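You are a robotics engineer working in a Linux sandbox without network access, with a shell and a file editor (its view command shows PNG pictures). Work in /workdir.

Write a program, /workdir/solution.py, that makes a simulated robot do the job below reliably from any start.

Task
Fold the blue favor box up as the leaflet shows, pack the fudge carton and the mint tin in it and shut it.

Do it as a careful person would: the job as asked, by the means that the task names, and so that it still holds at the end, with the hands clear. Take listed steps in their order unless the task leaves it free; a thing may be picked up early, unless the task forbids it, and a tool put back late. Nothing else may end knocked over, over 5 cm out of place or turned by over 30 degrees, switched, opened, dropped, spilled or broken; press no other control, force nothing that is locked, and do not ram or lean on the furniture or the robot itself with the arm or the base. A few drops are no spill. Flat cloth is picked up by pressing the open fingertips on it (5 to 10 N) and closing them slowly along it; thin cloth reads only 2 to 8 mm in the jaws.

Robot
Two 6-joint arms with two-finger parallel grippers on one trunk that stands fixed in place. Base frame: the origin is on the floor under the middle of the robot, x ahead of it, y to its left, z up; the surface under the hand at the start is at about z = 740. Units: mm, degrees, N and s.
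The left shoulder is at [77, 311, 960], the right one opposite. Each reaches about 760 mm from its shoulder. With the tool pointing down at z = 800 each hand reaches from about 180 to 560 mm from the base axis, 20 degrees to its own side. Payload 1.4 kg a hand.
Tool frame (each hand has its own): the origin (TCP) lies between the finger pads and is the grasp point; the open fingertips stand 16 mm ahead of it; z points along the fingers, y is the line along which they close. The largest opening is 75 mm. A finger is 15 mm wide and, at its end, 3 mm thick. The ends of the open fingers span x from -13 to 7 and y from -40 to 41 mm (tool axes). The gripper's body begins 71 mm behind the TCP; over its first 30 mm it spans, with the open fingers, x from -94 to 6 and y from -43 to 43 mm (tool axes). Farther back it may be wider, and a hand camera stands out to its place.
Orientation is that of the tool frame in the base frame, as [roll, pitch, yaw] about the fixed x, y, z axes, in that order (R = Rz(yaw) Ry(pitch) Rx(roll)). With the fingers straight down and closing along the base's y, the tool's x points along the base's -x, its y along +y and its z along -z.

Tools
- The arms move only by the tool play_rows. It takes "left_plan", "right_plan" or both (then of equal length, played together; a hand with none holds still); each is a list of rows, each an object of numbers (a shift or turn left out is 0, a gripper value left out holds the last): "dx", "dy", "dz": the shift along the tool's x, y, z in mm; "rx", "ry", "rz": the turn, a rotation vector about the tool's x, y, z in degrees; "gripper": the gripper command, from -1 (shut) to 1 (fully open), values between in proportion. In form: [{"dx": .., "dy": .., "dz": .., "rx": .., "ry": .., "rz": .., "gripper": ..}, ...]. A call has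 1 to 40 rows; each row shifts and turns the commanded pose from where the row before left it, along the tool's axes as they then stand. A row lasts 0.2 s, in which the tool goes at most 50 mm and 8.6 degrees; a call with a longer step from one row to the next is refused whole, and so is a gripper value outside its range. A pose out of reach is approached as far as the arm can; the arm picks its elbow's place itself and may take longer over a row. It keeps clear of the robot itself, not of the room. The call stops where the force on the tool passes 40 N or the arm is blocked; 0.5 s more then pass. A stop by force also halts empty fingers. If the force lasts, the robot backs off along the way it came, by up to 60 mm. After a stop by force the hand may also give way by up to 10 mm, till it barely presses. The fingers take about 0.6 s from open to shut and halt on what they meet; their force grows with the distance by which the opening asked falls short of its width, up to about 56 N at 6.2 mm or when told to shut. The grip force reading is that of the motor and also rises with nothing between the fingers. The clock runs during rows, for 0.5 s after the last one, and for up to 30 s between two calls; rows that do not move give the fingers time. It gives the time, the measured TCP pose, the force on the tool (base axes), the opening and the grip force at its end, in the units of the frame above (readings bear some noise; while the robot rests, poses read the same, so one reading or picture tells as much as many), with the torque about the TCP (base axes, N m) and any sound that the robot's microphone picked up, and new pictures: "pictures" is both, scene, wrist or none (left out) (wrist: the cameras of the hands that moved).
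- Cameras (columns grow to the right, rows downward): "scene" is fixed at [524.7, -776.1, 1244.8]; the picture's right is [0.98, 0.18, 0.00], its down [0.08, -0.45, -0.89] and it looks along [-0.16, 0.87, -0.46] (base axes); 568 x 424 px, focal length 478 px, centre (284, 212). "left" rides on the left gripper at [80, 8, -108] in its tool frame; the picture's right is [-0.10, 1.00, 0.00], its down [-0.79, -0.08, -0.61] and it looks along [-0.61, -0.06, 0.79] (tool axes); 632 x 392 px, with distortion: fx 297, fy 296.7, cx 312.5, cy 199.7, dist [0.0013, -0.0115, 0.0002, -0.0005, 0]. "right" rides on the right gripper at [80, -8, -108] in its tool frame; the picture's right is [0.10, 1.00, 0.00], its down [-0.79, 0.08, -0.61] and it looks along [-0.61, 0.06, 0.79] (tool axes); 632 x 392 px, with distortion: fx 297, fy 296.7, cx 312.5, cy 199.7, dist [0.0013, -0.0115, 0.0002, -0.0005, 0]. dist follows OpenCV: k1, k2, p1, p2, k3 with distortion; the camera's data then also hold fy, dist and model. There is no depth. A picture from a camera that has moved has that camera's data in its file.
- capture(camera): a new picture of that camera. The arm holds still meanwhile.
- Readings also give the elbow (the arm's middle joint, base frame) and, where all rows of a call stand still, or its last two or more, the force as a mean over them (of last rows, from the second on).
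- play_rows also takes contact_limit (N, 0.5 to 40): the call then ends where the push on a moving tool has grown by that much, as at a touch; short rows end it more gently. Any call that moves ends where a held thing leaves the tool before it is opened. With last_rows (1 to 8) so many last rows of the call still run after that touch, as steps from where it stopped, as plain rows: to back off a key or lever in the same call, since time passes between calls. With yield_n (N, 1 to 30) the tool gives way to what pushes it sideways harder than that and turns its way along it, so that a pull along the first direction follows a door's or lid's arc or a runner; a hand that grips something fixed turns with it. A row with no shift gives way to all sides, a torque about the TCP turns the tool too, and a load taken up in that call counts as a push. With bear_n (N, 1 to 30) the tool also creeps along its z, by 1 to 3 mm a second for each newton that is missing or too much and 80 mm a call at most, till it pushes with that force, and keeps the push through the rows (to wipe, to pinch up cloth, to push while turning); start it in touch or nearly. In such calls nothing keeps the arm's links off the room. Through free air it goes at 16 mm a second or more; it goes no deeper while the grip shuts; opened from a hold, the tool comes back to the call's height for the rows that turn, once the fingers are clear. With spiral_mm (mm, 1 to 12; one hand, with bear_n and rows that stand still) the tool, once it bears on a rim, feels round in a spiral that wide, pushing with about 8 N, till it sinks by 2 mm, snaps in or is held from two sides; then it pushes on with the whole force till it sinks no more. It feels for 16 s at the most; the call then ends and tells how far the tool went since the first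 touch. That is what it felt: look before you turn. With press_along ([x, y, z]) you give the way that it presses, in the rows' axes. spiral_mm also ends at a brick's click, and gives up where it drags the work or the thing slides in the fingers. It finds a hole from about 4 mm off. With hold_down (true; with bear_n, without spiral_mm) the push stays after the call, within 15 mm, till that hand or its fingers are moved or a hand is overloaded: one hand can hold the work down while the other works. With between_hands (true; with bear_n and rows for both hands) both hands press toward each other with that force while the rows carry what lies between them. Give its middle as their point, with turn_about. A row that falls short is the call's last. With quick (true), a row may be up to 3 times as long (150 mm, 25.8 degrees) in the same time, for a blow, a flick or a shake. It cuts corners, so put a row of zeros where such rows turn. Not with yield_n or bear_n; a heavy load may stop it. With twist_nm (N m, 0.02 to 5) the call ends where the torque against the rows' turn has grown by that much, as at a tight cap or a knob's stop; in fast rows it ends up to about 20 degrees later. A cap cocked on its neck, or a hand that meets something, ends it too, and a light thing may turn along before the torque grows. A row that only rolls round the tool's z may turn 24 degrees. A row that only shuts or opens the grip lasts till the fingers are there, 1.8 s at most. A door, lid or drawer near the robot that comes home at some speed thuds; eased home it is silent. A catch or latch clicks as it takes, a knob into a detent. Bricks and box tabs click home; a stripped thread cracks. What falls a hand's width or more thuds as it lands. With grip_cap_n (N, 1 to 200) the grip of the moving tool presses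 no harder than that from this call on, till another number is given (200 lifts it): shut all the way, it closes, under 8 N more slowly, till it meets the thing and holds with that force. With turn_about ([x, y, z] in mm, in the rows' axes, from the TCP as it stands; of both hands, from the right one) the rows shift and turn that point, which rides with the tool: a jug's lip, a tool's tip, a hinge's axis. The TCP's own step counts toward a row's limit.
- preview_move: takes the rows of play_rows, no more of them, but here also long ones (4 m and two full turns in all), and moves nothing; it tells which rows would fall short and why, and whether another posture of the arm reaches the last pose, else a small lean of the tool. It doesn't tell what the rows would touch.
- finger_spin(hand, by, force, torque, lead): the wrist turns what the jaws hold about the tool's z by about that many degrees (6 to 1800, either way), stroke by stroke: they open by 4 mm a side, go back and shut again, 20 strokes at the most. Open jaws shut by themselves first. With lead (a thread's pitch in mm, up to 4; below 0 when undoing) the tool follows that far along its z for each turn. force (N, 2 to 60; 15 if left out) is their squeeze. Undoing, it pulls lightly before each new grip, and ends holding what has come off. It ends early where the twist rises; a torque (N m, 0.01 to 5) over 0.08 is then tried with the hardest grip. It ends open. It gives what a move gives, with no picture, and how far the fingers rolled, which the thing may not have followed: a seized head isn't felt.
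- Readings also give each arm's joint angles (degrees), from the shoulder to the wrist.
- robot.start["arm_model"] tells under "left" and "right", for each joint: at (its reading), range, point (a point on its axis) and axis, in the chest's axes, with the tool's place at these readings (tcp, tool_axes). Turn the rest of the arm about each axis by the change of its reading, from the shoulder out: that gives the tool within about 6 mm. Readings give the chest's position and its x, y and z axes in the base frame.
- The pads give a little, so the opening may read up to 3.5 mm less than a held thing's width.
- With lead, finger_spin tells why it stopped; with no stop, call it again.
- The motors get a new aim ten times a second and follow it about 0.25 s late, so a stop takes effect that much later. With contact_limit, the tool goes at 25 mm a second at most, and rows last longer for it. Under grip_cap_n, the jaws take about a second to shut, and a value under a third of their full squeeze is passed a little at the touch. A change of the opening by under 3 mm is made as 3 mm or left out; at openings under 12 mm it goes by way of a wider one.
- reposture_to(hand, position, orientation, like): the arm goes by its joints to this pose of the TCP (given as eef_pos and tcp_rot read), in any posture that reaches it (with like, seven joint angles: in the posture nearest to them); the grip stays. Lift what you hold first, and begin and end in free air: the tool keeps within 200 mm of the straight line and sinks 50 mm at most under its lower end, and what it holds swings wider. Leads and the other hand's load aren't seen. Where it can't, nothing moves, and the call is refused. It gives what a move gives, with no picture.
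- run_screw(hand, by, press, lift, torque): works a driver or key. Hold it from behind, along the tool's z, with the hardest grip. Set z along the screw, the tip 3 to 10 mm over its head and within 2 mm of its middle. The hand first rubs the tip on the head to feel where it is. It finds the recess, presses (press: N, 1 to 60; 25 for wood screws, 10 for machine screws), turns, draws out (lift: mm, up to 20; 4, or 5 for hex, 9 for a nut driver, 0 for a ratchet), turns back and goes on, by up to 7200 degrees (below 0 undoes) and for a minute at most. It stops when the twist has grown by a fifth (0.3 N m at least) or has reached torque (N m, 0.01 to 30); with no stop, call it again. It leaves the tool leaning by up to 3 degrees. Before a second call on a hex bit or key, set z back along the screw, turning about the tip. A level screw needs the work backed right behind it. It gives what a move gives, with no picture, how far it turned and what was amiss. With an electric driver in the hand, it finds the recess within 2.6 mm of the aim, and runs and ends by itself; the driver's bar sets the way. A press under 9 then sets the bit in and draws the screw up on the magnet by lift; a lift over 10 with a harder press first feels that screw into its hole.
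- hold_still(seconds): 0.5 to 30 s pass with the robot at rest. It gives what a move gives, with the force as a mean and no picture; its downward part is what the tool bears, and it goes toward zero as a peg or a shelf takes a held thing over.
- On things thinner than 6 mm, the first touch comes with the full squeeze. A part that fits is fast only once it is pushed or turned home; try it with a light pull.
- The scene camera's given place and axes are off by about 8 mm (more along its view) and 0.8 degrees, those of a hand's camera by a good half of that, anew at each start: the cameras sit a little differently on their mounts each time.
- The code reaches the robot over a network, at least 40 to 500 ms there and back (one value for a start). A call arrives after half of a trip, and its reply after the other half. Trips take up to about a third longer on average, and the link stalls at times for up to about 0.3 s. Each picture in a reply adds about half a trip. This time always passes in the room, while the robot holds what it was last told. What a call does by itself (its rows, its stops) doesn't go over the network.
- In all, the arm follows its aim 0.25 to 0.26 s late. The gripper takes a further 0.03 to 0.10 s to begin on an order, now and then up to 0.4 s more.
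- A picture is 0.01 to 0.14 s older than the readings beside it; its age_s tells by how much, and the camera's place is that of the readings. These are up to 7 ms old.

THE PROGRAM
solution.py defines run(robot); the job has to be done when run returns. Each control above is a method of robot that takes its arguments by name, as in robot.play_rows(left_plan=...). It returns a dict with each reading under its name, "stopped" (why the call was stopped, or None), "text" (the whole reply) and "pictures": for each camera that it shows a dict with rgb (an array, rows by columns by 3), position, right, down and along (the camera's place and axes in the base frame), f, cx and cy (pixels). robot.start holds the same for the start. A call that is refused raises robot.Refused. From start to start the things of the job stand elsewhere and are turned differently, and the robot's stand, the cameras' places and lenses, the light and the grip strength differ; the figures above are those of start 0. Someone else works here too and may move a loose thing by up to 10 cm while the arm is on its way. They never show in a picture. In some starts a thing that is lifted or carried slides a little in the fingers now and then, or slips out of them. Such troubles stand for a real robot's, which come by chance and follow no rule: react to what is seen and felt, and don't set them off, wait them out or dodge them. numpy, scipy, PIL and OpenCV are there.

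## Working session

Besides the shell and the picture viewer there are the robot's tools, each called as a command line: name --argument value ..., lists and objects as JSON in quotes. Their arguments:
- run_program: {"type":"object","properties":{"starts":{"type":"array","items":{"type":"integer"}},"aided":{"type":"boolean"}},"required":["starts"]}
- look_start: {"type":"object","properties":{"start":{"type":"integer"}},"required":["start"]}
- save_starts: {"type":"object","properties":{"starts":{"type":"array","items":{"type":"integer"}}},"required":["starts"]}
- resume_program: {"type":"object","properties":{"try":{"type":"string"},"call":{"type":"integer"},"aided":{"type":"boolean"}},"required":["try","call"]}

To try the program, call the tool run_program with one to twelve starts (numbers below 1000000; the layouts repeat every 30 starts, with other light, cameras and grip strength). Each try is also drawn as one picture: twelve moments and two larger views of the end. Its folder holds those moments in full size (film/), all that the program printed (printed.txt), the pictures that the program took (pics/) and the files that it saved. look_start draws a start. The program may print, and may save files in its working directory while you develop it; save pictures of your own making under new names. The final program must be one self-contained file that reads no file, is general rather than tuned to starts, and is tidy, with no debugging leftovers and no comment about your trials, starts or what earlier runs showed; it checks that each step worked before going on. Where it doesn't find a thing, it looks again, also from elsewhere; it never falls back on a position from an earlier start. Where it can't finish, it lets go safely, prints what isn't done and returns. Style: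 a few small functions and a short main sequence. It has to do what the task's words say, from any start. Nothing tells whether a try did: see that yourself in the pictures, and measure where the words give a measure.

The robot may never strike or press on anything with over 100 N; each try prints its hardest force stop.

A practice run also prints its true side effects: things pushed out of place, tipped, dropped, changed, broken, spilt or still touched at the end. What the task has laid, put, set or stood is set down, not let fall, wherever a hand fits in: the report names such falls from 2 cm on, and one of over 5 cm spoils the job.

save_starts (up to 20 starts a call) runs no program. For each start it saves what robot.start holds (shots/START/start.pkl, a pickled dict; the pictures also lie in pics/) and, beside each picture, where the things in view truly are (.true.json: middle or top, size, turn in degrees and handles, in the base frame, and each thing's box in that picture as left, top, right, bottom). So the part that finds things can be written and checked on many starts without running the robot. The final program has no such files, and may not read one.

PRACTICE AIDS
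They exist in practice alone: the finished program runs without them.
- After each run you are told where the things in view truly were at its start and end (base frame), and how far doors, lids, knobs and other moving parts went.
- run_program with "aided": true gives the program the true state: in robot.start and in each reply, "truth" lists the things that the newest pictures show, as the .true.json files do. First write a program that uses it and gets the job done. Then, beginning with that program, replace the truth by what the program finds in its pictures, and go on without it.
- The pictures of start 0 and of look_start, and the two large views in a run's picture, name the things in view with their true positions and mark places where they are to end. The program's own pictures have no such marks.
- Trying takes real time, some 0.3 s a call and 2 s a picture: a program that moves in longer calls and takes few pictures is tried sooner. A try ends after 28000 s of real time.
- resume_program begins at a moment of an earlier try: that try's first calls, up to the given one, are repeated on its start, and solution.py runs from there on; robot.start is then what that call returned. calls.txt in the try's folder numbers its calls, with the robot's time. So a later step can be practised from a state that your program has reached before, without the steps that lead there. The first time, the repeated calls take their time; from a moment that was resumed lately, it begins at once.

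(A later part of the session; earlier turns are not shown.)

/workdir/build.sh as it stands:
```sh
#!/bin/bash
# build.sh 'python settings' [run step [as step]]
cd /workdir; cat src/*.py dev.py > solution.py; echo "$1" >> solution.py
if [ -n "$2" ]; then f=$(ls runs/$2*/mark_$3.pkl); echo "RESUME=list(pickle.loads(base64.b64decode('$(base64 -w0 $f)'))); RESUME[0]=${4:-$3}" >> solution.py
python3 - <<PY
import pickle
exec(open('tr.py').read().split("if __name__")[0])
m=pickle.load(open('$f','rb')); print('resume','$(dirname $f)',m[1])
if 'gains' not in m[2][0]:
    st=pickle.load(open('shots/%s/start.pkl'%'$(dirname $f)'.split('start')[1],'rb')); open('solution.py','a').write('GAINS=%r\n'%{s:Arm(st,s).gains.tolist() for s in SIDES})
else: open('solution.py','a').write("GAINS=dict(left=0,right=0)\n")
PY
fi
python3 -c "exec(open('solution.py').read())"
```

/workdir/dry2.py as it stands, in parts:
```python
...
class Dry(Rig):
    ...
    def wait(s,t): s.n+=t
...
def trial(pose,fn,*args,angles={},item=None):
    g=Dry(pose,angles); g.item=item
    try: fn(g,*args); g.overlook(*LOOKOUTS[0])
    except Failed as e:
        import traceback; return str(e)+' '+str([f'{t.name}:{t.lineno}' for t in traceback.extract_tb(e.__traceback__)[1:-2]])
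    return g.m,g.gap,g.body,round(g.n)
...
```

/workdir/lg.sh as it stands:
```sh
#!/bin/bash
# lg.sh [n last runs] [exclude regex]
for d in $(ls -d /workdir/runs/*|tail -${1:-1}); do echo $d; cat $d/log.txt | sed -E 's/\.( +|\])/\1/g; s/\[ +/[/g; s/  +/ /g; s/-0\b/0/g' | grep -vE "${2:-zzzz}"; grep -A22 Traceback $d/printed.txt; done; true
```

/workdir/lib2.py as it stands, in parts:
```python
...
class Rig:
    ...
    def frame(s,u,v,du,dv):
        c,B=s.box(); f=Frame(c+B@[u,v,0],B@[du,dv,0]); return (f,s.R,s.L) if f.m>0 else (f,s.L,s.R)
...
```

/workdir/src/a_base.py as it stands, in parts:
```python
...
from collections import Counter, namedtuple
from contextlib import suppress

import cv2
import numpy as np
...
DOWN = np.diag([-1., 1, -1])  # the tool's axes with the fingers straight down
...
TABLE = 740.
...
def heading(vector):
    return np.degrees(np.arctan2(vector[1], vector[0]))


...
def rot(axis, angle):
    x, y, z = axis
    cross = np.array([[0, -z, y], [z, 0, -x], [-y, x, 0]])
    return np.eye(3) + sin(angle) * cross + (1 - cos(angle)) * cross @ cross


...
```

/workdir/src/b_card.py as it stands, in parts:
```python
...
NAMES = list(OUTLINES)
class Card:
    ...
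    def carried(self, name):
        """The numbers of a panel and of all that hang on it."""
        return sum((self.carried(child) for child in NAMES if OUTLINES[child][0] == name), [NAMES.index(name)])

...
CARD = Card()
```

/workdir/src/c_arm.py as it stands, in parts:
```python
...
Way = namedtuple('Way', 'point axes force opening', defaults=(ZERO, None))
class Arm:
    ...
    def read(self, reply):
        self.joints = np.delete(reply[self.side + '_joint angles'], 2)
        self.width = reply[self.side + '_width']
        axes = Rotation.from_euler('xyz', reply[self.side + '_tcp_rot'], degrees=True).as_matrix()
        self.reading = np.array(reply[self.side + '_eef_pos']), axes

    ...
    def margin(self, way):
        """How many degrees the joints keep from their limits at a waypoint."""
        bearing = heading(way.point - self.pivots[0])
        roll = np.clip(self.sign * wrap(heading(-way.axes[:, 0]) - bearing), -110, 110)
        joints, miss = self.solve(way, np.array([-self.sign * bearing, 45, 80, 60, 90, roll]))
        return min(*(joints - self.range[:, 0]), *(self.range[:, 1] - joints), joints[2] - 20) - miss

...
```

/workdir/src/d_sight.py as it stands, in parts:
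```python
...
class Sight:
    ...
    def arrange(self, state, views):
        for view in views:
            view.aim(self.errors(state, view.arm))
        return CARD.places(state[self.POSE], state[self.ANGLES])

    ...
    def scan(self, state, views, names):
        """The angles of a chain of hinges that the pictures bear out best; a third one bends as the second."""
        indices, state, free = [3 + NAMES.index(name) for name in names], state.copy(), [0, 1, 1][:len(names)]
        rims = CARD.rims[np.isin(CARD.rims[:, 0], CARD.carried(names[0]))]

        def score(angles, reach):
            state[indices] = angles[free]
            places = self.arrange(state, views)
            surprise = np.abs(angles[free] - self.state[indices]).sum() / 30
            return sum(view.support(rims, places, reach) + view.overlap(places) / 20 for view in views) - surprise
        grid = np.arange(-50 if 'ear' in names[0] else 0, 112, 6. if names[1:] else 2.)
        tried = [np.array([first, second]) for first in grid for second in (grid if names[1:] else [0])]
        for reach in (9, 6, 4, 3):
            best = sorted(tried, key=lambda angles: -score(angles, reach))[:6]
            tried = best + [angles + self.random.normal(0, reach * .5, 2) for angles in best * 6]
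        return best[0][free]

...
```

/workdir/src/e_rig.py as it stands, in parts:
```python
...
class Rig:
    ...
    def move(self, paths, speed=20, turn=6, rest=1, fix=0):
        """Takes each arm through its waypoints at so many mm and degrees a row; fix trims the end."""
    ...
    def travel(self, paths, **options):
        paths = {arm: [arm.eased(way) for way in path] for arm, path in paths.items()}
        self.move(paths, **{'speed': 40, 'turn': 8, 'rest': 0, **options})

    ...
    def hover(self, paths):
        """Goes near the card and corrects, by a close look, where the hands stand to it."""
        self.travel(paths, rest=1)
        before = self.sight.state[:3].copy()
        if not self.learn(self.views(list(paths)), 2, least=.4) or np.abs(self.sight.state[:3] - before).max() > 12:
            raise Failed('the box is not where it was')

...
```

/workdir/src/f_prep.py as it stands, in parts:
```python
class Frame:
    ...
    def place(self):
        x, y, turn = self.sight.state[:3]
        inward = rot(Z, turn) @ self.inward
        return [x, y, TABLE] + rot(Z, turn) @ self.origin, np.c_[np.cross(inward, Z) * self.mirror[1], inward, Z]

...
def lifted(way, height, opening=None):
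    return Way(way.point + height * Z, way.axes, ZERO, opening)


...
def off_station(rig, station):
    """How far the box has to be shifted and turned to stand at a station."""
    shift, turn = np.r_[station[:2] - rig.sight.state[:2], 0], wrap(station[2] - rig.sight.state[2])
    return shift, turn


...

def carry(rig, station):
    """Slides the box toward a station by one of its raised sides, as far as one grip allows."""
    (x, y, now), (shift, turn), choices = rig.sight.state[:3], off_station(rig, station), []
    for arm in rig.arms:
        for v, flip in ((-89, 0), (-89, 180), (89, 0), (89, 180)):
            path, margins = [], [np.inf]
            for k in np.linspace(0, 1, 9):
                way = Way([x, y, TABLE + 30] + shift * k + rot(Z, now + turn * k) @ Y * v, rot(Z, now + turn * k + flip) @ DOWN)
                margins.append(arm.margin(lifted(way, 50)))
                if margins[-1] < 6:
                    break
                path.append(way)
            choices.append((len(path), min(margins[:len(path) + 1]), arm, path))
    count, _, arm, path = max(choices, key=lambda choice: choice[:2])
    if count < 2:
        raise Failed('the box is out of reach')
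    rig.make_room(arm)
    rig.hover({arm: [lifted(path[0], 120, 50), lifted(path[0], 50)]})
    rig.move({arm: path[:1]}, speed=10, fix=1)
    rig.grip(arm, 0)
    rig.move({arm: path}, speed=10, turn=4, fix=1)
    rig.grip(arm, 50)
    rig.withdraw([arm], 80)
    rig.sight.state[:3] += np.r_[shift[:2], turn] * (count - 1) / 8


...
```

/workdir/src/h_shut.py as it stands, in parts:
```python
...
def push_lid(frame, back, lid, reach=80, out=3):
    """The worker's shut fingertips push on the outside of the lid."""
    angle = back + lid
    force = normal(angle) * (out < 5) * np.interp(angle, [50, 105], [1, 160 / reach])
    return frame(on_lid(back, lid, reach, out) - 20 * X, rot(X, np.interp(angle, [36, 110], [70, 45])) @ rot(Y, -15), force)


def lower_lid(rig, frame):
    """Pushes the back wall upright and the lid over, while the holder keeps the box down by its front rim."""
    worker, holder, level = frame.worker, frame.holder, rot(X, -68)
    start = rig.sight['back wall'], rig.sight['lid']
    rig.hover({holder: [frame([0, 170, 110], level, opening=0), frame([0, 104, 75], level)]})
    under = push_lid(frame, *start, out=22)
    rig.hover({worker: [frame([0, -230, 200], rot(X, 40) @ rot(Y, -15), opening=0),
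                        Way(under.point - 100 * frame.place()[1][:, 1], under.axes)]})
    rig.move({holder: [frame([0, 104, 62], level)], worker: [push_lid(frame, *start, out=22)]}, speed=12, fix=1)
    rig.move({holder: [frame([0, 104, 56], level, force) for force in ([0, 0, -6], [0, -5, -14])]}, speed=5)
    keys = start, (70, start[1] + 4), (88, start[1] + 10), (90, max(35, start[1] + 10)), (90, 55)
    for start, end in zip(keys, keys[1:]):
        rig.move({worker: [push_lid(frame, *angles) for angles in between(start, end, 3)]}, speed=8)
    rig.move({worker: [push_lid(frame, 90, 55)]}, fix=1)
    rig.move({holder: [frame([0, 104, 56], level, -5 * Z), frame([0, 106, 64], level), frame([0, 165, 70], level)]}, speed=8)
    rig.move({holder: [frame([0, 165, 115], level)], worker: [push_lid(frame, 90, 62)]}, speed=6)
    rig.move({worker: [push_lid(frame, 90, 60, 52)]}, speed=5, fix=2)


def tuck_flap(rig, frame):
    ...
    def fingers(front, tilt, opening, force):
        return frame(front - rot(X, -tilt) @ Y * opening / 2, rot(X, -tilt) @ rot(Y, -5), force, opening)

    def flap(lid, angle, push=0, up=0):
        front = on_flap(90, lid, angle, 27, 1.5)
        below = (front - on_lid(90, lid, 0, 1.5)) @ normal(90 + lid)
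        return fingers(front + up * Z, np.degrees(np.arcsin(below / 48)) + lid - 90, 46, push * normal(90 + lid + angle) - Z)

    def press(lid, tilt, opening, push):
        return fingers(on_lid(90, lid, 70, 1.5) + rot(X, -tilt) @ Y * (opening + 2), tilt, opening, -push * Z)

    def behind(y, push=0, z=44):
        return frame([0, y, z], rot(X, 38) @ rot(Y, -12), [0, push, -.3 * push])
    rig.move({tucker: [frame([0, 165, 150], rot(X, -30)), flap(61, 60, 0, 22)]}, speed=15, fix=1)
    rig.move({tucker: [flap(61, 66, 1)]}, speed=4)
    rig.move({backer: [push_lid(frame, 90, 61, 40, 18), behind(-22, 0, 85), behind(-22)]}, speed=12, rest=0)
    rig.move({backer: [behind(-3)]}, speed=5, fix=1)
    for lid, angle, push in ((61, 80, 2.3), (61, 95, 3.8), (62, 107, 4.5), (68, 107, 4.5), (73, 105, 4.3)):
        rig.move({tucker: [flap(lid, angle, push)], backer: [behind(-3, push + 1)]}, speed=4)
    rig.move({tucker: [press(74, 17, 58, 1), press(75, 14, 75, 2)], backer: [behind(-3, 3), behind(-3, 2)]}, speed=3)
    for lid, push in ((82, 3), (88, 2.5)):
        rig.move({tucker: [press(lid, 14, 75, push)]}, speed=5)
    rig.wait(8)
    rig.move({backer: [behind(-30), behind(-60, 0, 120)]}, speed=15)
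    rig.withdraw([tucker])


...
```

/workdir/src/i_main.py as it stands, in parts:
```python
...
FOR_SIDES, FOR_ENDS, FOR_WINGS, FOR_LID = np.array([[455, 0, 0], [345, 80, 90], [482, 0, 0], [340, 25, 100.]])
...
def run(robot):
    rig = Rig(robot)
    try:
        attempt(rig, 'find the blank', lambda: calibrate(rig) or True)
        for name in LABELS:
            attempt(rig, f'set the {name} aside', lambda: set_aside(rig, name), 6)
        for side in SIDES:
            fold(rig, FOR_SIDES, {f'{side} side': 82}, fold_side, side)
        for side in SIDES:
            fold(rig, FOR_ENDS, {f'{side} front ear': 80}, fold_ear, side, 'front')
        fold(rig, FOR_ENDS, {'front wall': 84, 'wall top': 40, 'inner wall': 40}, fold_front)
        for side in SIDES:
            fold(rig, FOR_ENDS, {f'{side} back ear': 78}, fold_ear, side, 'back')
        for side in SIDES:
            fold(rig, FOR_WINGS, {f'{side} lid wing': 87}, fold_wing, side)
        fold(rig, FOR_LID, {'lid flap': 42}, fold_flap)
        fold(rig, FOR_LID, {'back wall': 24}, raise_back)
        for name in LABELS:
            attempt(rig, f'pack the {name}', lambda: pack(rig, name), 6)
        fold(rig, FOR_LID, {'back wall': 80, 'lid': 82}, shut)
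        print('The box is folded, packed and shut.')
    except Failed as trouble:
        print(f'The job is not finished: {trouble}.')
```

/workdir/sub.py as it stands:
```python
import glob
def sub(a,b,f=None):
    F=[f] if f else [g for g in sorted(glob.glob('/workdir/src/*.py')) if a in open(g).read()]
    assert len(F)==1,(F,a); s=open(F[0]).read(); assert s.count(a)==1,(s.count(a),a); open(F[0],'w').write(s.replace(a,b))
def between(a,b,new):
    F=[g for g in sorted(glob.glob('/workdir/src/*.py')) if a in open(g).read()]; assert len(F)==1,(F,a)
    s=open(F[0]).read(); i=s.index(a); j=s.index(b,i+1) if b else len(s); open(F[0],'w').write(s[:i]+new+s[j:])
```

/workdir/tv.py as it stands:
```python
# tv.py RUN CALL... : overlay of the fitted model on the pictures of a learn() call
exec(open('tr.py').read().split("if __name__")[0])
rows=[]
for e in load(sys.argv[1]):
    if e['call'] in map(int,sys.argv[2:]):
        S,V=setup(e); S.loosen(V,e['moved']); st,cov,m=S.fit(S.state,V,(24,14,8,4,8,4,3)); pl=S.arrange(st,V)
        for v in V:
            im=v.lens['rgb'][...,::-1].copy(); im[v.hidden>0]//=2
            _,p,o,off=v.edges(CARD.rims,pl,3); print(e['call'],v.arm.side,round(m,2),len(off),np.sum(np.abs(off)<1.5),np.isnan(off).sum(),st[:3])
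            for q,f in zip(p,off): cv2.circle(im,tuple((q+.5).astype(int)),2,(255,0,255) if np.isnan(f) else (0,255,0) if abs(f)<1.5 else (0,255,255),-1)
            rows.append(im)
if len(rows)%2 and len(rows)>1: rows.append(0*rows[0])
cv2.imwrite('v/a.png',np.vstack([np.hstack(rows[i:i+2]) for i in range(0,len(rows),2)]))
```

resume_program --try "runs/083_start22" --call 525 --aided true

```text
start 22: the program ran to its end; ended at 1297 s after 24 calls; force stops 0; side effects: none; picture: runs/084_start22/film.png
truly, at the start (base frame, mm): blue favor box middle [394.0, -85.0, 741.0], turned 134.0 degrees; fudge carton middle [442.0, 228.0, 749.0], turned 127.0 degrees; blue favor box inside top [393.0, -86.0, 743.0], turned 134.0 degrees; mint tin middle [460.0, -410.0, 749.0], turned 97.0 degrees; blue favor box right side middle [316.0, -5.0, 741.0], turned to -0.0 degrees (shut 90.0, open 0.0); blue favor box right front ear middle [379.0, 56.0, 741.0], turned to -0.0 degrees (shut 90.0, open 0.0); blue favor box right back ear middle [254.0, -65.0, 741.0], turned to 0.0 degrees (shut 90.0, open 0.0); blue favor box lid middle [273.0, -203.0, 741.0], turned to -0.0 degrees (shut 90.0, open 0.0); blue favor box back wall middle [331.0, -146.0, 741.0], turned to -0.0 degrees (shut 90.0, open 0.0); blue favor box right lid wing middle [201.0, -133.0, 741.0], turned to 0.0 degrees (shut 90.0, open 0.0); blue favor box front wall middle [457.0, -24.0, 741.0], turned to -0.0 degrees (shut 90.0, open 0.0); blue favor box wall top middle [478.0, -4.0, 741.0], turned to -0.0 degrees (shut 90.0, open 0.0); blue favor box lid flap middle [217.0, -257.0, 741.0], turned to 0.0 degrees (shut 90.0, open 0.0); blue favor box left lid wing middle [340.0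, -277.0, 741.0], turned to 0.0 degrees (shut 90.0, open 0.0); blue favor box left back ear middle [410.0, -226.0, 741.0], turned to 0.0 degrees (shut 90.0, open 0.0); blue favor box inner wall middle [498.0, 15.0, 741.0], turned to -0.0 degrees (shut 90.0, open 0.0)
truly, at the end (base frame, mm): blue favor box middle [355.0, 35.0, 741.0], turned -172.0 degrees; fudge carton middle [388.0, 36.0, 752.0], turned 97.0 degrees; blue favor box inside top [355.0, 34.0, 743.0], turned -172.0 degrees; mint tin middle [319.0, 25.0, 752.0], turned -155.0 degrees; blue favor box wall top middle [347.0, 93.0, 793.0], turned to 85.4 degrees (shut 90.0, open 0.0); blue favor box front wall middle [346.0, 97.0, 767.0], turned to 89.5 degrees (shut 90.0, open 0.0); blue favor box inner wall middle [347.0, 90.0, 768.0], turned to 93.7 degrees (shut 90.0, open 0.0); blue favor box right side middle [270.0, 23.0, 767.0], turned to 90.6 degrees (shut 90.0, open 0.0); blue favor box left side middle [441.0, 48.0, 767.0], turned to 88.9 degrees (shut 90.0, open 0.0); blue favor box lid flap middle [383.0, -162.0, 852.0], turned to 57.2 degrees (shut 90.0, open 0.0); blue favor box right back ear middle [306.0, -31.0, 767.0], turned to 88.6 degrees (shut 90.0, open 0.0); blue favor box left back ear middle [421.0, -15.0, 768.0], turned to 87.8 degrees (shut 90.0, open 0.0); blue favor box back wall middle [367.0, -47.0, 755.0], turned to 33.0 degrees (shut 90.0, open 0.0); blue favor box lid middle [376.0, -115.0, 800.0], turned to 0.1 degrees (shut 90.0, open 0.0); blue favor box right lid wing middle [295.0, -119.0, 817.0], turned to 92.3 degrees (shut 90.0, open 0.0); blue favor box left lid wing middle [454.0, -96.0, 817.0], turned to 96.1 degrees (shut 90.0, open 0.0)
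truly, parts that move: blue favor box right side turns from 90 (shut) to 0 (open) degrees: -0 at the start, -0 to 90.7 on the way, 90.6 at the end; blue favor box right front ear turns from 90 (shut) to 0 (open) degrees: -0 at the start, -0 to 89.6 on the way, 89.6 at the end; blue favor box right back ear turns from 90 (shut) to 0 (open) degrees: 0 at the start, 0 to 88.8 on the way, 88.6 at the end; blue favor box lid turns from 90 (shut) to 0 (open) degrees: -0 at the start, -0 to 10.5 on the way, 0.1 at the end; blue favor box back wall turns from 90 (shut) to 0 (open) degrees: -0 at the start, -0 to 72.4 on the way, 33 at the end; blue favor box right lid wing turns from 90 (shut) to 0 (open) degrees: 0 at the start, 0 to 92.4 on the way, 92.3 at the end; blue favor box front wall turns from 90 (shut) to 0 (open) degrees: -0 at the start, -0 to 89.5 on the way, 89.5 at the end; blue favor box wall top turns from 90 (shut) to 0 (open) degrees: -0 at the start, -0 to 85.5 on the way, 85.4 at the end
Trouble while trying to fold the back wall and the lid: the box is not where it was
Trouble while trying to fold the back wall and the lid: the box is not where it was
The job is not finished: could not fold the back wall and the lid.
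```

```bash
cd /workdir; ./lg.sh 1 | sed -E 's/ (wt|iw)=[0-9-]+\/[0-9]+//g' | tail -70
```

```text
/workdir/runs/084_start22
== 17 fold the back wall and the lid call 525 t 0
 #527 step lr ok 0.86 [346 38 98] err [-9 3 0] bw=25/33 lid=11/0 lf=52/57 5s
 528 lower_lid:4 l[-8 104 74] d[-8 0 -1] w0 fw=90 wt=85 iw=94 bw=33 lf=57 ls=89 lfe=90 lbe=88 llw=96 rs=91 rfe=90 rbe=89 rlw=92
 #529 lower_lid l ok 0.57 [345 39 98] err [-10 4 0] bw=25/33 lid=11/0 lf=52/57 0s
 530 lower_lid:6 r[-20 -225 51] d[0 -2 -2] w0
 #531 lower_lid r FAIL 0.00 [345 39 98] err [-10 4 0] bw=25/33 lid=11/0 lf=52/57 2s
 TROUBLE #531 the box is not where it was ['step:1221', 'shut:1191', 'lower_lid:1145']
 #539 step lr ok 0.83 [346 38 98] err [-9 3 0] bw=25/33 lid=12/0 lf=52/57 llw=92/96 4s
 540 lower_lid:4 l[-8 104 74] d[-8 0 -1] w0
 #541 lower_lid l ok 0.57 [345 38 98] err [-10 3 0] bw=24/33 lid=12/0 lf=52/57 0s
 542 lower_lid:6 r[-19 -224 50] d[1 -1 -3] w0
 #543 lower_lid r FAIL 0.00 [345 38 98] err [-10 3 0] bw=24/33 lid=12/0 lf=52/57 2s
 TROUBLE #543 the box is not where it was ['step:1221', 'shut:1191', 'lower_lid:1145']
END call 549 t 1296.9 pics 6
```

```bash
cd /workdir; python3 tv.py 084 531 529
```

```text
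529 left 0.57 36 27 9 [345.   38.7  97.9]
531 right 0.0 4 0 4 [345.   38.7  97.9]
```

View /workdir/v/a.png

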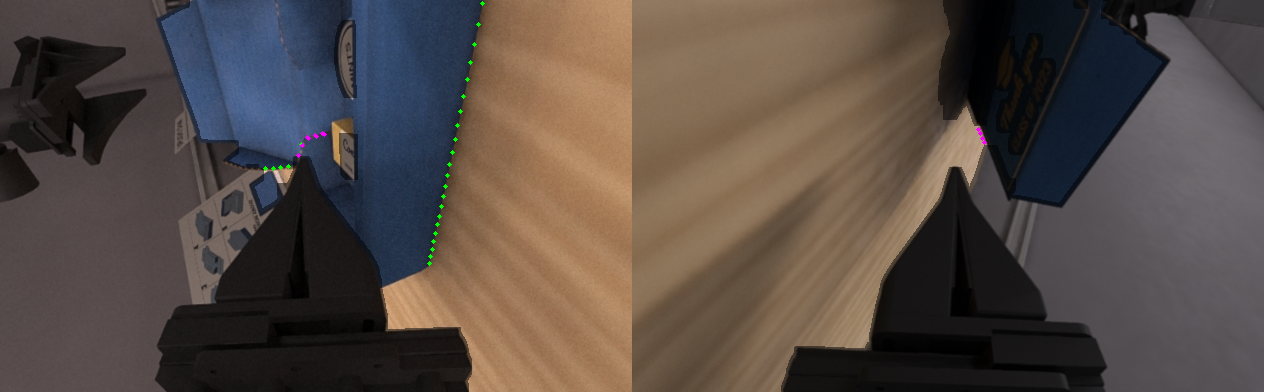

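```bash
cd /workdir; python3 - <<'E'
from sub import *
sub('''    rig.hover({worker: [frame([0, -230, 200], rot(X, 40) @ rot(Y, -15), opening=0),
                        Way(under.point - 100 * frame.place()[1][:, 1], under.axes)]})
    rig.move({holder: [frame([0, 104, 62], level)], worker: [push_lid(frame, *start, out=22)]}, speed=12, fix=1)''','''    rig.travel({worker: [frame([0, -230, 200], rot(X, 40) @ rot(Y, -15), opening=0),
                         Way(under.point - 100 * frame.place()[1][:, 1], under.axes)]})
    rig.move({holder: [frame([0, 104, 62], level)], worker: [under]}, speed=12, fix=1)''')
E
./build.sh "VERB=2; KEEP=1; TRIES=2; WATCH=('raise_back','set_down','lower_lid','tuck_flap','shut')" 083 17
```

```text
resume runs/083_start22 525
```

resume_program --try "runs/083_start22" --call 525 --aided true

```text
start 22: the program ran to its end; ended at 1456 s after 90 calls; force stops 0; side effects: fv box flap is still touched; picture: runs/085_start22/film.png
truly, at the start (base frame, mm): blue favor box middle [394.0, -85.0, 741.0], turned 134.0 degrees; fudge carton middle [442.0, 228.0, 749.0], turned 127.0 degrees; blue favor box inside top [393.0, -86.0, 743.0], turned 134.0 degrees; mint tin middle [460.0, -410.0, 749.0], turned 97.0 degrees; blue favor box right side middle [316.0, -5.0, 741.0], turned to -0.0 degrees (shut 90.0, open 0.0); blue favor box right front ear middle [379.0, 56.0, 741.0], turned to -0.0 degrees (shut 90.0, open 0.0); blue favor box right back ear middle [254.0, -65.0, 741.0], turned to 0.0 degrees (shut 90.0, open 0.0); blue favor box lid middle [273.0, -203.0, 741.0], turned to -0.0 degrees (shut 90.0, open 0.0); blue favor box back wall middle [331.0, -146.0, 741.0], turned to -0.0 degrees (shut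 90.0, open 0.0); blue favor box right lid wing middle [201.0, -133.0, 741.0], turned to 0.0 degrees (shut 90.0, open 0.0); blue favor box front wall middle [457.0, -24.0, 741.0], turned to -0.0 degrees (shut 90.0, open 0.0); blue favor box wall top middle [478.0, -4.0, 741.0], turned to -0.0 degrees (shut 90.0, open 0.0); blue favor box lid flap middle [217.0, -257.0, 741.0], turned to 0.0 degrees (shut 90.0, open 0.0); blue favor box left lid wing middle [340.0, -277.0, 741.0], turned to 0.0 degrees (shut 90.0, open 0.0); blue favor box left back ear middle [410.0, -226.0, 741.0], turned to 0.0 degrees (shut 90.0, open 0.0); blue favor box inner wall middle [498.0, 15.0, 741.0], turned to -0.0 degrees (shut 90.0, open 0.0)
truly, at the end (base frame, mm): blue favor box middle [346.0, 72.0, 741.0], turned -170.0 degrees; fudge carton middle [380.0, 73.0, 752.0], turned 100.0 degrees; blue favor box inside top [347.0, 70.0, 743.0], turned -170.0 degrees; mint tin middle [311.0, 59.0, 752.0], turned -154.0 degrees; blue favor box lid flap middle [379.0, -114.0, 844.0], turned to 61.9 degrees (shut 90.0, open 0.0); blue favor box wall top middle [336.0, 129.0, 793.0], turned to 88.3 degrees (shut 90.0, open 0.0); blue favor box lid middle [373.0, -80.0, 785.0], turned to 38.4 degrees (shut 90.0, open 0.0); blue favor box right lid wing middle [291.0, -83.0, 800.0], turned to 91.5 degrees (shut 90.0, open 0.0); blue favor box inner wall middle [337.0, 126.0, 768.0], turned to 90.9 degrees (shut 90.0, open 0.0); blue favor box front wall middle [336.0, 133.0, 767.0], turned to 89.4 degrees (shut 90.0, open 0.0); blue favor box left lid wing middle [450.0, -55.0, 800.0], turned to 96.2 degrees (shut 90.0, open 0.0); blue favor box right side middle [261.0, 57.0, 767.0], turned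 to 89.8 degrees (shut 90.0, open 0.0); blue favor box right back ear middle [299.0, 4.0, 767.0], turned to 88.5 degrees (shut 90.0, open 0.0); blue favor box left side middle [432.0, 87.0, 767.0], turned to 89.1 degrees (shut 90.0, open 0.0); blue favor box left back ear middle [414.0, 23.0, 767.0], turned to 87.8 degrees (shut 90.0, open 0.0); blue favor box back wall middle [362.0, -14.0, 744.0], turned to 5.1 degrees (shut 90.0, open 0.0)
truly, parts that move: blue favor box right side turns from 90 (shut) to 0 (open) degrees: -0 at the start, -0 to 90.6 on the way, 89.8 at the end; blue favor box right front ear turns from 90 (shut) to 0 (open) degrees: -0 at the start, -0 to 89.6 on the way, 89.6 at the end; blue favor box right back ear turns from 90 (shut) to 0 (open) degrees: 0 at the start, 0 to 90 on the way, 88.5 at the end; blue favor box lid turns from 90 (shut) to 0 (open) degrees: -0 at the start, -0 to 97.2 on the way, 38.4 at the end; blue favor box back wall turns from 90 (shut) to 0 (open) degrees: -0 at the start, -0 to 90.5 on the way, 5.1 at the end; blue favor box right lid wing turns from 90 (shut) to 0 (open) degrees: 0 at the start, 0 to 92.3 on the way, 91.5 at the end; blue favor box front wall turns from 90 (shut) to 0 (open) degrees: -0 at the start, -0 to 90.5 on the way, 89.4 at the end; blue favor box wall top turns from 90 (shut) to 0 (open) degrees: -0 at the start, -0 to 88.3 on the way, 88.3 at the end
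The job is not finished: could not fold the back wall and the lid.
```

```bash
cd /workdir; ./lg.sh 1 | sed -E 's/ (wt|iw)=[0-9-]+\/[0-9]+//g' | tail -70
```

```text
/workdir/runs/085_start22
== 17 fold the back wall and the lid call 525 t 0
 #527 step lr ok 0.87 [346 38 98] err [-9 3 0] bw=27/33 lid=8/0 lf=53/57 4s
 528 lower_lid:4 l[-7 104 76] d[-7 0 1] w0 fw=90 wt=85 iw=94 bw=33 lf=57 ls=89 lfe=90 lbe=88 llw=96 rs=91 rfe=90 rbe=89 rlw=92
 #529 lower_lid l ok 0.53 [346 38 98] err [-9 3 0] bw=27/33 lid=8/0 lf=53/57 0s
 530 lower_lid:6 r[-20 -225 52] d[0 -2 -2] w0
 532 lower_lid:8 l[-2 103 62] d[-2 -1 0] w0 r[-20 -123 54] d[0 0 0] w0
 533 lower_lid:9 l[-2 103 50] d[-2 -1 -6] w0
 534 lower_lid:12 r[-21 -28 132] d[-1 3 4] w0 wt=87 iw=92 bw=76 lid=6
 535 lower_lid:12 r[-23 18 127] d[-3 0 -3] w0 bw=90 lid=14
 536 lower_lid:12 r[-24 42 115] d[-4 -2 -5] w0 lid=33
 537 lower_lid:12 r[-24 62 96] d[-4 -2 -5] w0 lid=55
 539 lower_lid:13 r[-23 62 98] d[-3 -1 -3] w0
 540 lower_lid:14 l[-3 164 64] d[-3 -1 -6] w0 lid=52 lbe=90
 541 lower_lid:15 l[-2 165 109] d[-2 0 -6] w0 r[-20 70 94] d[0 1 1] w0 lid=57
 544 lower_lid:16 r[-19 42 82] d[1 -1 1] w0 lid=52
 546 tuck_flap:17 l[-2 102 116] d[-2 2 -1] w46
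 547 tuck_flap:18 l[-1 100 92] d[-1 1 -2] w46 lid=63 lf=62
 548 tuck_flap:19 r[1 -27 44] d[1 -5 0] w0 bw=89
 550 tuck_flap:20 r[3 -4 43] d[3 -1 -1] w0
 551 tuck_flap:22 l[-1 96 84] d[-1 2 -6] w46 r[3 -1 45] d[3 2 1] w0 lid=68 lf=71
 552 tuck_flap:22 l[-1 89 81] d[-1 1 -5] w46 r[3 0 45] d[3 3 1] w0 lf=91
 553 tuck_flap:22 l[2 82 81] d[2 -1 -1] w46 r[3 1 45] d[3 4 1] w0 lf=107
 554 tuck_flap:22 l[1 84 71] d[1 -3 -3] w46 r[3 1 45] d[3 4 1] w0 lid=73 lf=111
 555 tuck_flap:22 l[1 86 64] d[1 -2 -2] w46 r[3 2 45] d[3 5 1] w0 lid=78 lf=108
 556 tuck_flap:23 l[-1 99 66] d[-1 -6 3] w75 r[2 5 47] d[2 8 3] w0 bw=87 lid=70 lf=83
 557 tuck_flap:25 l[-1 99 63] d[-1 -8 8] w75 lid=73
 558 tuck_flap:25 l[-2 100 62] d[-2 -9 15] w75
 560 tuck_flap:27 r[3 -62 121] d[3 -2 1] w0
 561 tuck_flap:28 l[-6 112 112] d[-2 -8 2] w75 bw=74 lid=53 lf=63
 #563 step lr ok 0.62 [338 74 91] err [-12 2 0] bw=64/50 lid=33/41 lf=87/63 10s
 #566 carry l ok 0.47 [339 75 91] err [-11 3 -1] bw=62/34 lid=33/53 lf=90/99 0s
 #575 bring lr FAIL 0.47 [341 26 100] err [-7 0 0] bw=62/10 lid=33/42 lf=90/67 3s
 #577 bring lr FAIL 0.47 [341 26 100] err [-7 0 0] bw=62/10 lid=33/42 lf=90/67 3s
 #579 bring lr FAIL 0.44 [341 26 100] err [-7 0 0] bw=62/10 lid=33/42 lf=90/67 3s
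 #581 bring lr ok 0.63 [339 29 100] err [-9 3 0] bw=62/10 lid=33/42 lf=90/67 1s
 582 lower_lid:4 l[-6 103 74] d[-6 -1 -1] w0 bw=10 lid=42 lf=67 lbe=88
 #583 lower_lid l ok 0.50 [339 29 100] err [-9 3 0] bw=62/10 lid=33/42 lf=90/67 0s
 584 lower_lid:6 r[-23 -140 128] d[-3 -1 0] w0
 586 lower_lid:8 l[-4 102 62] d[-4 -2 0] w0 r[-20 -37 131] d[0 2 3] w0 bw=14 lid=66 lf=92
 587 lower_lid:9 l[-5 103 50] d[-5 -1 -6] w0
 588 lower_lid:12 r[-18 8 131] d[2 5 4] w0 bw=27 lid=72
 589 lower_lid:12 r[-19 50 115] d[1 2 0] w0 bw=35 lid=77
 590 lower_lid:12 r[-19 54 112] d[1 2 -1] w0 lf=90
 591 lower_lid:12 r[-17 67 105] d[3 3 4] w0
 593 lower_lid:13 r[-16 68 105] d[4 5 4] w0 lbe=91
 594 lower_lid:14 l[-1 164 66] d[-1 -1 -4] w0 lbe=94
 595 lower_lid:15 l[-1 164 110] d[-1 -1 -5] w0 r[-14 73 102] d[6 4 10] w0 lf=92 lbe=97
 598 lower_lid:16 r[-18 40 78] d[2 -3 -3] w0 bw=1 lid=96 lf=106 lbe=88
 600 tuck_flap:17 l[0 100 117] d[0 0 0] w46
 601 tuck_flap:18 l[1 96 91] d[1 -3 -3] w46
 602 tuck_flap:19 r[-5 -26 43] d[-5 -4 -1] w0 lid=40 lf=109
 604 tuck_flap:20 r[1 -5 43] d[1 -2 -1] w0 lid=38 lf=105
 605 tuck_flap:22 l[0 87 83] d[0 -7 -6] w46 r[0 4 45] d[0 7 1] w0
 606 tuck_flap:22 l[5 72 86] d[5 -16 -1] w46 r[-1 8 47] d[-1 11 3] w0 lf=102
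 607 tuck_flap:22 l[15 56 91] d[15 -28 9] w46 r[-2 10 48] d[-2 13 4] w0
 608 tuck_flap:22 l[6 62 78] d[6 -24 4] w46 r[-2 10 48] d[-2 13 4] w0
 609 tuck_flap:22 l[5 67 72] d[5 -22 6] w46 r[-2 10 48] d[-2 13 4] w0
 610 tuck_flap:23 l[-2 108 61] d[-2 3 -2] w75 r[-1 9 47] d[-1 12 3] w0
 611 tuck_flap:25 l[-5 113 47] d[-5 6 -7] w75
 612 tuck_flap:25 l[-3 112 42] d[-3 4 -5] w75
 614 tuck_flap:27 r[-4 -63 114] d[-4 -3 -6] w0 bw=5 lf=62
 615 tuck_flap:28 l[-1 118 111] d[3 -2 1] w75
END call 615 t 1455.8 pics 9
```

```bash
cd /workdir; grep -l "press 90" runs/0[56]*/log.txt runs/0[56]*/printed.txt 2>/dev/null; for f in $(grep -l "press 90" runs/0[56]*/log.txt runs/0[56]*/printed.txt 2>/dev/null | tail -2); do echo $f; sed -E 's/\.( +|\])/\1/g; s/\[ +/[/g; s/  +/ /g' $f | tail -22; done; ls runs/085_start22/film
```

```text
runs/056_start0/log.txt
runs/057_start0/log.txt
runs/059_start0/log.txt
runs/062_start0/log.txt
runs/063_start0/log.txt
runs/062_start0/log.txt
slid w0 [168 116] [168 116] l[3 168 116] g[166 115] E[-4 -1] r[-14 50 94] g[44 81] E[2 -6] box342,30,741,-261,0 bw=90 l=55 lf=54
near w28 [123 116] [99 130] l[1 111 123] g[111 123] E[0 -1] r[-14 49 94] g[44 81] E[3 -7] box342,30,741,-261,0 bw=90 l=54 lf=55
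on w28 [122 93] [98 107] l[2 110 100] g[109 99] E[-1 -2] r[-14 49 94] g[44 81] E[3 -7] box343,25,741,-261,0 bw=88 l=62 lf=60
round w28 [122 93] [98 107] l[2 110 100] g[109 99] E[-1 -2] r[2 -25 41] g[-22 38] E[1 -4] box343,25,741,-261,0 bw=88 l=62 lf=60
stop w28 [122 92] [98 106] l[2 110 99] g[109 99] E[-1 -2] r[0 -6 39] g[-3 38] E[1 -1] box343,25,741,-261,0 bw=88 l=62 lf=60
flap 61 80 w30 [125 87] [98 102] l[2 111 95] g[104 95] E[-5 -4] r[0 -5 39] g[-3 38] E[4 -3] box344,25,741,-261,0 bw=88 l=64 lf=68
flap 61 95 w30 [127 78] [100 92] l[2 113 85] g[98 91] E[-8 -5] r[-0 -5 39] g[-3 38] E[6 -4] box344,25,741,-261,0 bw=88 l=70 lf=80
flap 62 107 w30 [126 76] [99 89] l[2 113 82] g[93 87] E[-11 -7] r[0 -6 39] g[-3 38] E[7 -5] box344,25,741,-261,0 bw=87 l=72 lf=82
flap 68 107 w32 [127 73] [98 88] l[2 113 80] g[94 76] E[-14 -10] r[-0 -7 38] g[-3 38] E[7 -6] box344,25,741,-261,0 bw=85 l=74 lf=82
flap 73 105 w35 [128 71] [97 87] l[2 113 79] g[95 68] E[-17 -15] r[0 -8 38] g[-3 38] E[7 -5] box344,24,741,-262,0 bw=85 l=74 lf=82
let w64 [159 72] [97 87] l[2 128 80] g[117 68] E[-6 -14] r[1 -11 38] g[-3 38] E[4 -4] box345,23,741,-262,0 bw=85 l=74 lf=81
press 82 w64 [171 47] [109 59] l[1 140 53] g[120 57] E[-5 -9] r[-0 -7 37] g[-3 38] E[3 -3] box345,23,741,-262,0 bw=89 l=68 lf=95
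press 90 w64 [171 41] [108 54] l[1 140 47] g[121 45] E[-6 -13] r[-0 -5 38] g[-3 38] E[3 -2] box345,23,741,-262,0 bw=90 l=68 lf=99
press 90 w64 [171 40] [108 53] l[0 140 47] g[121 45] E[-6 -18] r[0 -5 38] g[-3 38] E[3 -3] box345,23,741,-262,0 bw=90 l=68 lf=99
held w64 [171 40] [108 53] l[1 139 47] g[121 45] E[-5 -18] r[-0 -5 37] g[-3 38] E[3 -2] box345,23,741,-262,0 bw=90 l=68 lf=99
off w64 [178 117] [123 150] l[3 150 134] g[150 130] E[-1 -2] r[10 -61 129] g[-60 120] E[2 -7] box350,8,741,-262,0 bw=50 l=41 lf=58
later w64 [177 120] [122 153] l[5 150 137] g[150 130] E[-2 -3] r[12 -61 132] g[-60 120] E[3 -8] box350,8,741,-262,0 bw=50 l=41 lf=58
end box350,8,741,-262,0 bw=50 l=41 lf=58
runs/063_start0/log.txt
slid w0 [168 116] [168 116] l[3 168 116] g[166 115] E[-4 -1] r[-19 44 80] g[44 81] E[1 -3] box341,30,741,-261,0 bw=90 l=60 lf=54
near w46 [125 118] [79 118] l[3 102 118] g[100 117] E[-1 -3] r[-19 45 81] g[44 81] E[1 -3] box340,30,741,-261,0 bw=90 l=60 lf=54
on w46 [120 93] [74 96] l[3 97 95] g[98 94] E[-1 -2] r[-20 45 79] g[44 81] E[1 -2] box340,30,741,-261,0 bw=90 l=63 lf=59
round w46 [119 93] [73 96] l[4 96 94] g[98 94] E[-1 -2] r[-1 -24 44] g[-22 44] E[2 -2] box340,30,741,-261,0 bw=90 l=63 lf=60
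stop w46 [119 92] [73 94] l[4 96 93] g[98 94] E[-0 -1] r[2 -4 44] g[-3 44] E[-0 0] box340,29,741,-261,0 bw=90 l=64 lf=61
flap 61 80 w46 [117 87] [71 93] l[4 94 90] g[94 90] E[-2 -2] r[2 -2 43] g[-3 44] E[2 0] box341,29,741,-261,0 bw=90 l=65 lf=69
flap 61 95 w46 [109 83] [63 90] l[2 86 86] g[88 86] E[-3 -2] r[2 -2 43] g[-3 44] E[3 0] box341,29,741,-261,0 bw=90 l=65 lf=88
flap 62 107 w46 [100 84] [55 91] l[6 77 87] g[84 82] E[-5 -5] r[3 -1 43] g[-3 44] E[4 0] box343,31,741,-263,0 bw=87 l=66 lf=106
flap 68 107 w46 [102 73] [57 85] l[7 79 79] g[86 73] E[-4 -2] r[3 -1 43] g[-3 44] E[4 0] box343,32,741,-263,0 bw=87 l=72 lf=108
flap 73 105 w46 [104 64] [61 80] l[8 82 72] g[89 66] E[-4 -2] r[2 -2 43] g[-3 44] E[4 0] box343,32,741,-263,0 bw=87 l=77 lf=106
let w75 [137 57] [65 77] l[3 101 67] g[106 63] E[-0 -5] r[5 -2 44] g[-3 44] E[1 -0] box341,38,741,-263,0 bw=86 l=75 lf=94
press 82 w75 [141 45] [69 64] l[3 105 54] g[107 54] E[-0 -4] r[6 -2 44] g[-3 44] E[1 -0] box341,38,741,-263,0 bw=87 l=85 lf=92
press 90 w75 [143 34] [70 53] l[3 107 43] g[108 44] E[1 -3] r[6 -2 44] g[-3 44] E[1 -0] box341,38,741,-263,0 bw=88 l=94 lf=86
press 90 w75 [144 31] [71 49] l[3 108 40] g[108 44] E[1 -8] r[6 -2 44] g[-3 44] E[1 -0] box341,38,741,-263,0 bw=89 l=95 lf=85
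held w75 [144 31] [72 50] l[3 108 40] g[108 44] E[1 -8] r[7 -2 44] g[-3 44] E[1 -0] box341,38,741,-262,0 bw=88 l=95 lf=85
off w75 [183 113] [118 151] l[2 151 132] g[150 130] E[-1 -1] r[4 -61 121] g[-60 120] E[2 -3] box341,38,741,-262,0 bw=88 l=95 lf=84
later w75 [183 116] [118 154] l[4 150 135] g[150 130] E[-2 -3] r[6 -61 124] g[-60 120] E[3 -4] box341,38,741,-262,0 bw=88 l=95 lf=84
end box341,38,741,-262,0 bw=88 l=95 lf=84
00_1231s.png
01_1231s.png
02_1297s.png
03_1297s.png
04_1297s.png
05_1366s.png
06_1366s.png
07_1439s.png
08_1439s.png
09_1439s.png
10_1456s.png
11_1456s.png
```

```bash
cd /workdir; python3 - <<'E'
from sub import *
between("    def press(lid, tilt, opening, push):","    def behind(y, push=0, z=44):","")
between("        rig.move({tucker: [flap(lid, angle, push)], backer","    rig.wait(8)\n    rig.move({backer: [behind(-30)",'''        rig.move({tucker: [flap(lid, angle, push)], backer: [behind(-3, push + .5)]}, speed=4)
    for y, z, tilt, opening, push, down in (111, 60, 6, 46, 2.5, 3), (120, 59, 0, 52, 0, 3), (120, 54, -3, 52, 0, 6):
        rig.move({tucker: [fingers([0, y, z], tilt, opening, [0, -push, -down])], backer: [behind(-3, push + 1)]}, speed=3)
''')
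# scan: the third hinge follows the second
sub('''        """The angles of a chain of hinges that the pictures bear out best; a third one bends as the second."""
        indices, state, free = [3 + NAMES.index(name) for name in names], state.copy(), [0, 1, 1][:len(names)]
        rims = CARD.rims[np.isin(CARD.rims[:, 0], CARD.carried(names[0]))]

        def score(angles, reach):
            state[indices] = angles[free]
            places = self.arrange(state, views)
            surprise = np.abs(angles[free] - self.state[indices]).sum() / 30
''','''        """The angles of a chain of hinges that the pictures bear out best; a third one bends with the second."""
        indices, state = [3 + NAMES.index(name) for name in names], state.copy()
        rims = CARD.rims[np.isin(CARD.rims[:, 0], CARD.carried(names[0]))]

        def chain(angles):
            return np.r_[angles, max(angles[1], 60 * ('lid' in names))][:len(names)]

        def score(angles, reach):
            state[indices] = chain(angles)
            places = self.arrange(state, views)
            surprise = np.abs(state - self.state)[indices].sum() / 30
''')
sub("        return best[0][free]","        return chain(best[0])")
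sub("{'back wall': 80, 'lid': 82}, shut)","{'back wall': 80, 'lid': 82, 'lid flap': 0}, shut)")
between("def carry(rig, station):","    count, _, arm, path = max(choices",'''def carry(rig, station):
    """Slides the box toward a station by a side, or by the front once the lid is up, as far as one grip allows."""
    (x, y, now), (shift, turn), choices = rig.sight.state[:3], off_station(rig, station), []
    for arm, spot, flip in product(rig.arms, [58 * X] if rig.sight['back wall'] > 15 else [89 * Y, -89 * Y], (90, -90)):
        path, margins = [], [np.inf]
        for k in np.linspace(0, 1, 9):
            axes = rot(Z, now + turn * k)
            way = Way([x, y, TABLE + 30] + shift * k + axes @ spot, axes @ rot(Z, heading(spot) + flip) @ DOWN)
            margins.append(arm.margin(lifted(way, 50)))
            if margins[-1] < 6:
                break
            path.append(way)
        choices.append((len(path), min(margins[:len(path) + 1]), arm, path))
''')
sub("from contextlib import suppress\n","from contextlib import suppress\nfrom itertools import product\n")
E
python3 dry2.py | grep -E "shut|carry"; python3 - <<'E'
exec(open('/workdir/dry2.py').read().split("if __name__")[0])
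for p in ((338,74,91),(340,-40,120),(420,25,100),(300,100,70)): print(trial(p,bring,FOR_LID,angles={'left side':88,'right side':88,'back wall':50}))
E
./build.sh "VERB=2; KEEP=1; TRIES=2; WATCH=('raise_back','set_down','lower_lid','tuck_flap','shut')" 083 17
```

```text
shut ((16, 'right', 5, 'lower_lid:65'), (19, 'tuck_flap:95', 10, 2), (33, 'left', 'lower_lid:71'), 81)
carry ((12, 'left', 4, 'carry:166'), (96, 'overlook:107', 5, 5), (90, 'left', 'carry:169'), 51)
carry ((9, 'left', 4, 'carry:171'), (96, 'overlook:107', 5, 5), (94, 'left', 'carry:167'), 51)
carry ((9, 'left', 4, 'carry:166'), (96, 'overlook:107', 5, 5), (80, 'left', 'carry:169'), 52)
((19, 'left', 4, 'overlook:107'), (101, 'overlook:107', 5, 5), (76, 'left', 'carry:169'), 25)
((19, 'left', 4, 'overlook:107'), (101, 'overlook:107', 5, 5), (60, 'left', 'carry:167'), 26)
((13, 'left', 4, 'carry:166'), (101, 'overlook:107', 5, 5), (80, 'left', 'carry:169'), 26)
((19, 'left', 4, 'overlook:107'), (101, 'overlook:107', 5, 5), (71, 'left', 'carry:167'), 25)
resume runs/083_start22 525
```

resume_program --try "runs/083_start22" --call 525 --aided true

```text
start 22: the program ran to its end; ended at 1393 s after 64 calls; force stops 0; side effects: fv box inner is still touched; fv box flap is still touched; picture: runs/086_start22/film.png
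truly, at the start (base frame, mm): blue favor box middle [394.0, -85.0, 741.0], turned 134.0 degrees; fudge carton middle [442.0, 228.0, 749.0], turned 127.0 degrees; blue favor box inside top [393.0, -86.0, 743.0], turned 134.0 degrees; mint tin middle [460.0, -410.0, 749.0], turned 97.0 degrees; blue favor box right side middle [316.0, -5.0, 741.0], turned to -0.0 degrees (shut 90.0, open 0.0); blue favor box right front ear middle [379.0, 56.0, 741.0], turned to -0.0 degrees (shut 90.0, open 0.0); blue favor box right back ear middle [254.0, -65.0, 741.0], turned to 0.0 degrees (shut 90.0, open 0.0); blue favor box lid middle [273.0, -203.0, 741.0], turned to -0.0 degrees (shut 90.0, open 0.0); blue favor box back wall middle [331.0, -146.0, 741.0], turned to -0.0 degrees (shut 90.0, open 0.0); blue favor box right lid wing middle [201.0, -133.0, 741.0], turned to 0.0 degrees (shut 90.0, open 0.0); blue favor box front wall middle [457.0, -24.0, 741.0], turned to -0.0 degrees (shut 90.0, open 0.0); blue favor box wall top middle [478.0, -4.0, 741.0], turned to -0.0 degrees (shut 90.0, open 0.0); blue favor box lid flap middle [217.0, -257.0, 741.0], turned to 0.0 degrees (shut 90.0, open 0.0); blue favor box left lid wing middle [340.0, -277.0, 741.0], turned to 0.0 degrees (shut 90.0, open 0.0); blue favor box left back ear middle [410.0, -226.0, 741.0], turned to 0.0 degrees (shut 90.0, open 0.0); blue favor box inner wall middle [498.0, 15.0, 741.0], turned to -0.0 degrees (shut 90.0, open 0.0)
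truly, at the end (base frame, mm): blue favor box wall top middle [466.0, 159.0, 846.0], turned to 89.2 degrees (shut 90.0, open 0.0); blue favor box front wall middle [471.0, 167.0, 822.0], turned to 89.4 degrees (shut 90.0, open 0.0); blue favor box inner wall middle [473.0, 160.0, 821.0], turned to 90.0 degrees (shut 90.0, open 0.0); blue favor box lid flap middle [475.0, 156.0, 818.0], turned to 83.9 degrees (shut 90.0, open 0.0); blue favor box lid middle [481.0, 96.0, 835.0], turned to 95.8 degrees (shut 90.0, open 0.0); blue favor box left side middle [567.0, 123.0, 839.0], turned to 89.9 degrees (shut 90.0, open 0.0); blue favor box right side middle [404.0, 91.0, 790.0], turned to 90.5 degrees (shut 90.0, open 0.0); blue favor box right lid wing middle [408.0, 86.0, 794.0], turned to 88.7 degrees (shut 90.0, open 0.0); blue favor box back wall middle [499.0, 46.0, 808.0], turned to 87.6 degrees (shut 90.0, open 0.0); leaflet middle [797.0, -203.0, 873.0], turned -102.0 degrees
truly, parts that move: blue favor box right side turns from 90 (shut) to 0 (open) degrees: -0 at the start, -0 to 90.6 on the way, 90.5 at the end; blue favor box right front ear turns from 90 (shut) to 0 (open) degrees: -0 at the start, -0 to 89.6 on the way, 89.6 at the end; blue favor box right back ear turns from 90 (shut) to 0 (open) degrees: 0 at the start, 0 to 90 on the way, 89.5 at the end; blue favor box lid turns from 90 (shut) to 0 (open) degrees: -0 at the start, -0 to 95.8 on the way, 95.8 at the end; blue favor box back wall turns from 90 (shut) to 0 (open) degrees: -0 at the start, -0 to 90.5 on the way, 87.6 at the end; blue favor box right lid wing turns from 90 (shut) to 0 (open) degrees: 0 at the start, 0 to 92.3 on the way, 88.7 at the end; blue favor box front wall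 turns from 90 (shut) to 0 (open) degrees: -0 at the start, -0 to 90.5 on the way, 89.4 at the end; blue favor box wall top turns from 90 (shut) to 0 (open) degrees: -0 at the start, -0 to 89.7 on the way, 89.2 at the end
Trouble while trying to fold the back wall and the lid and the lid flap: the box is not to be seen
The job is not finished: could not fold the back wall and the lid and the lid flap.
```

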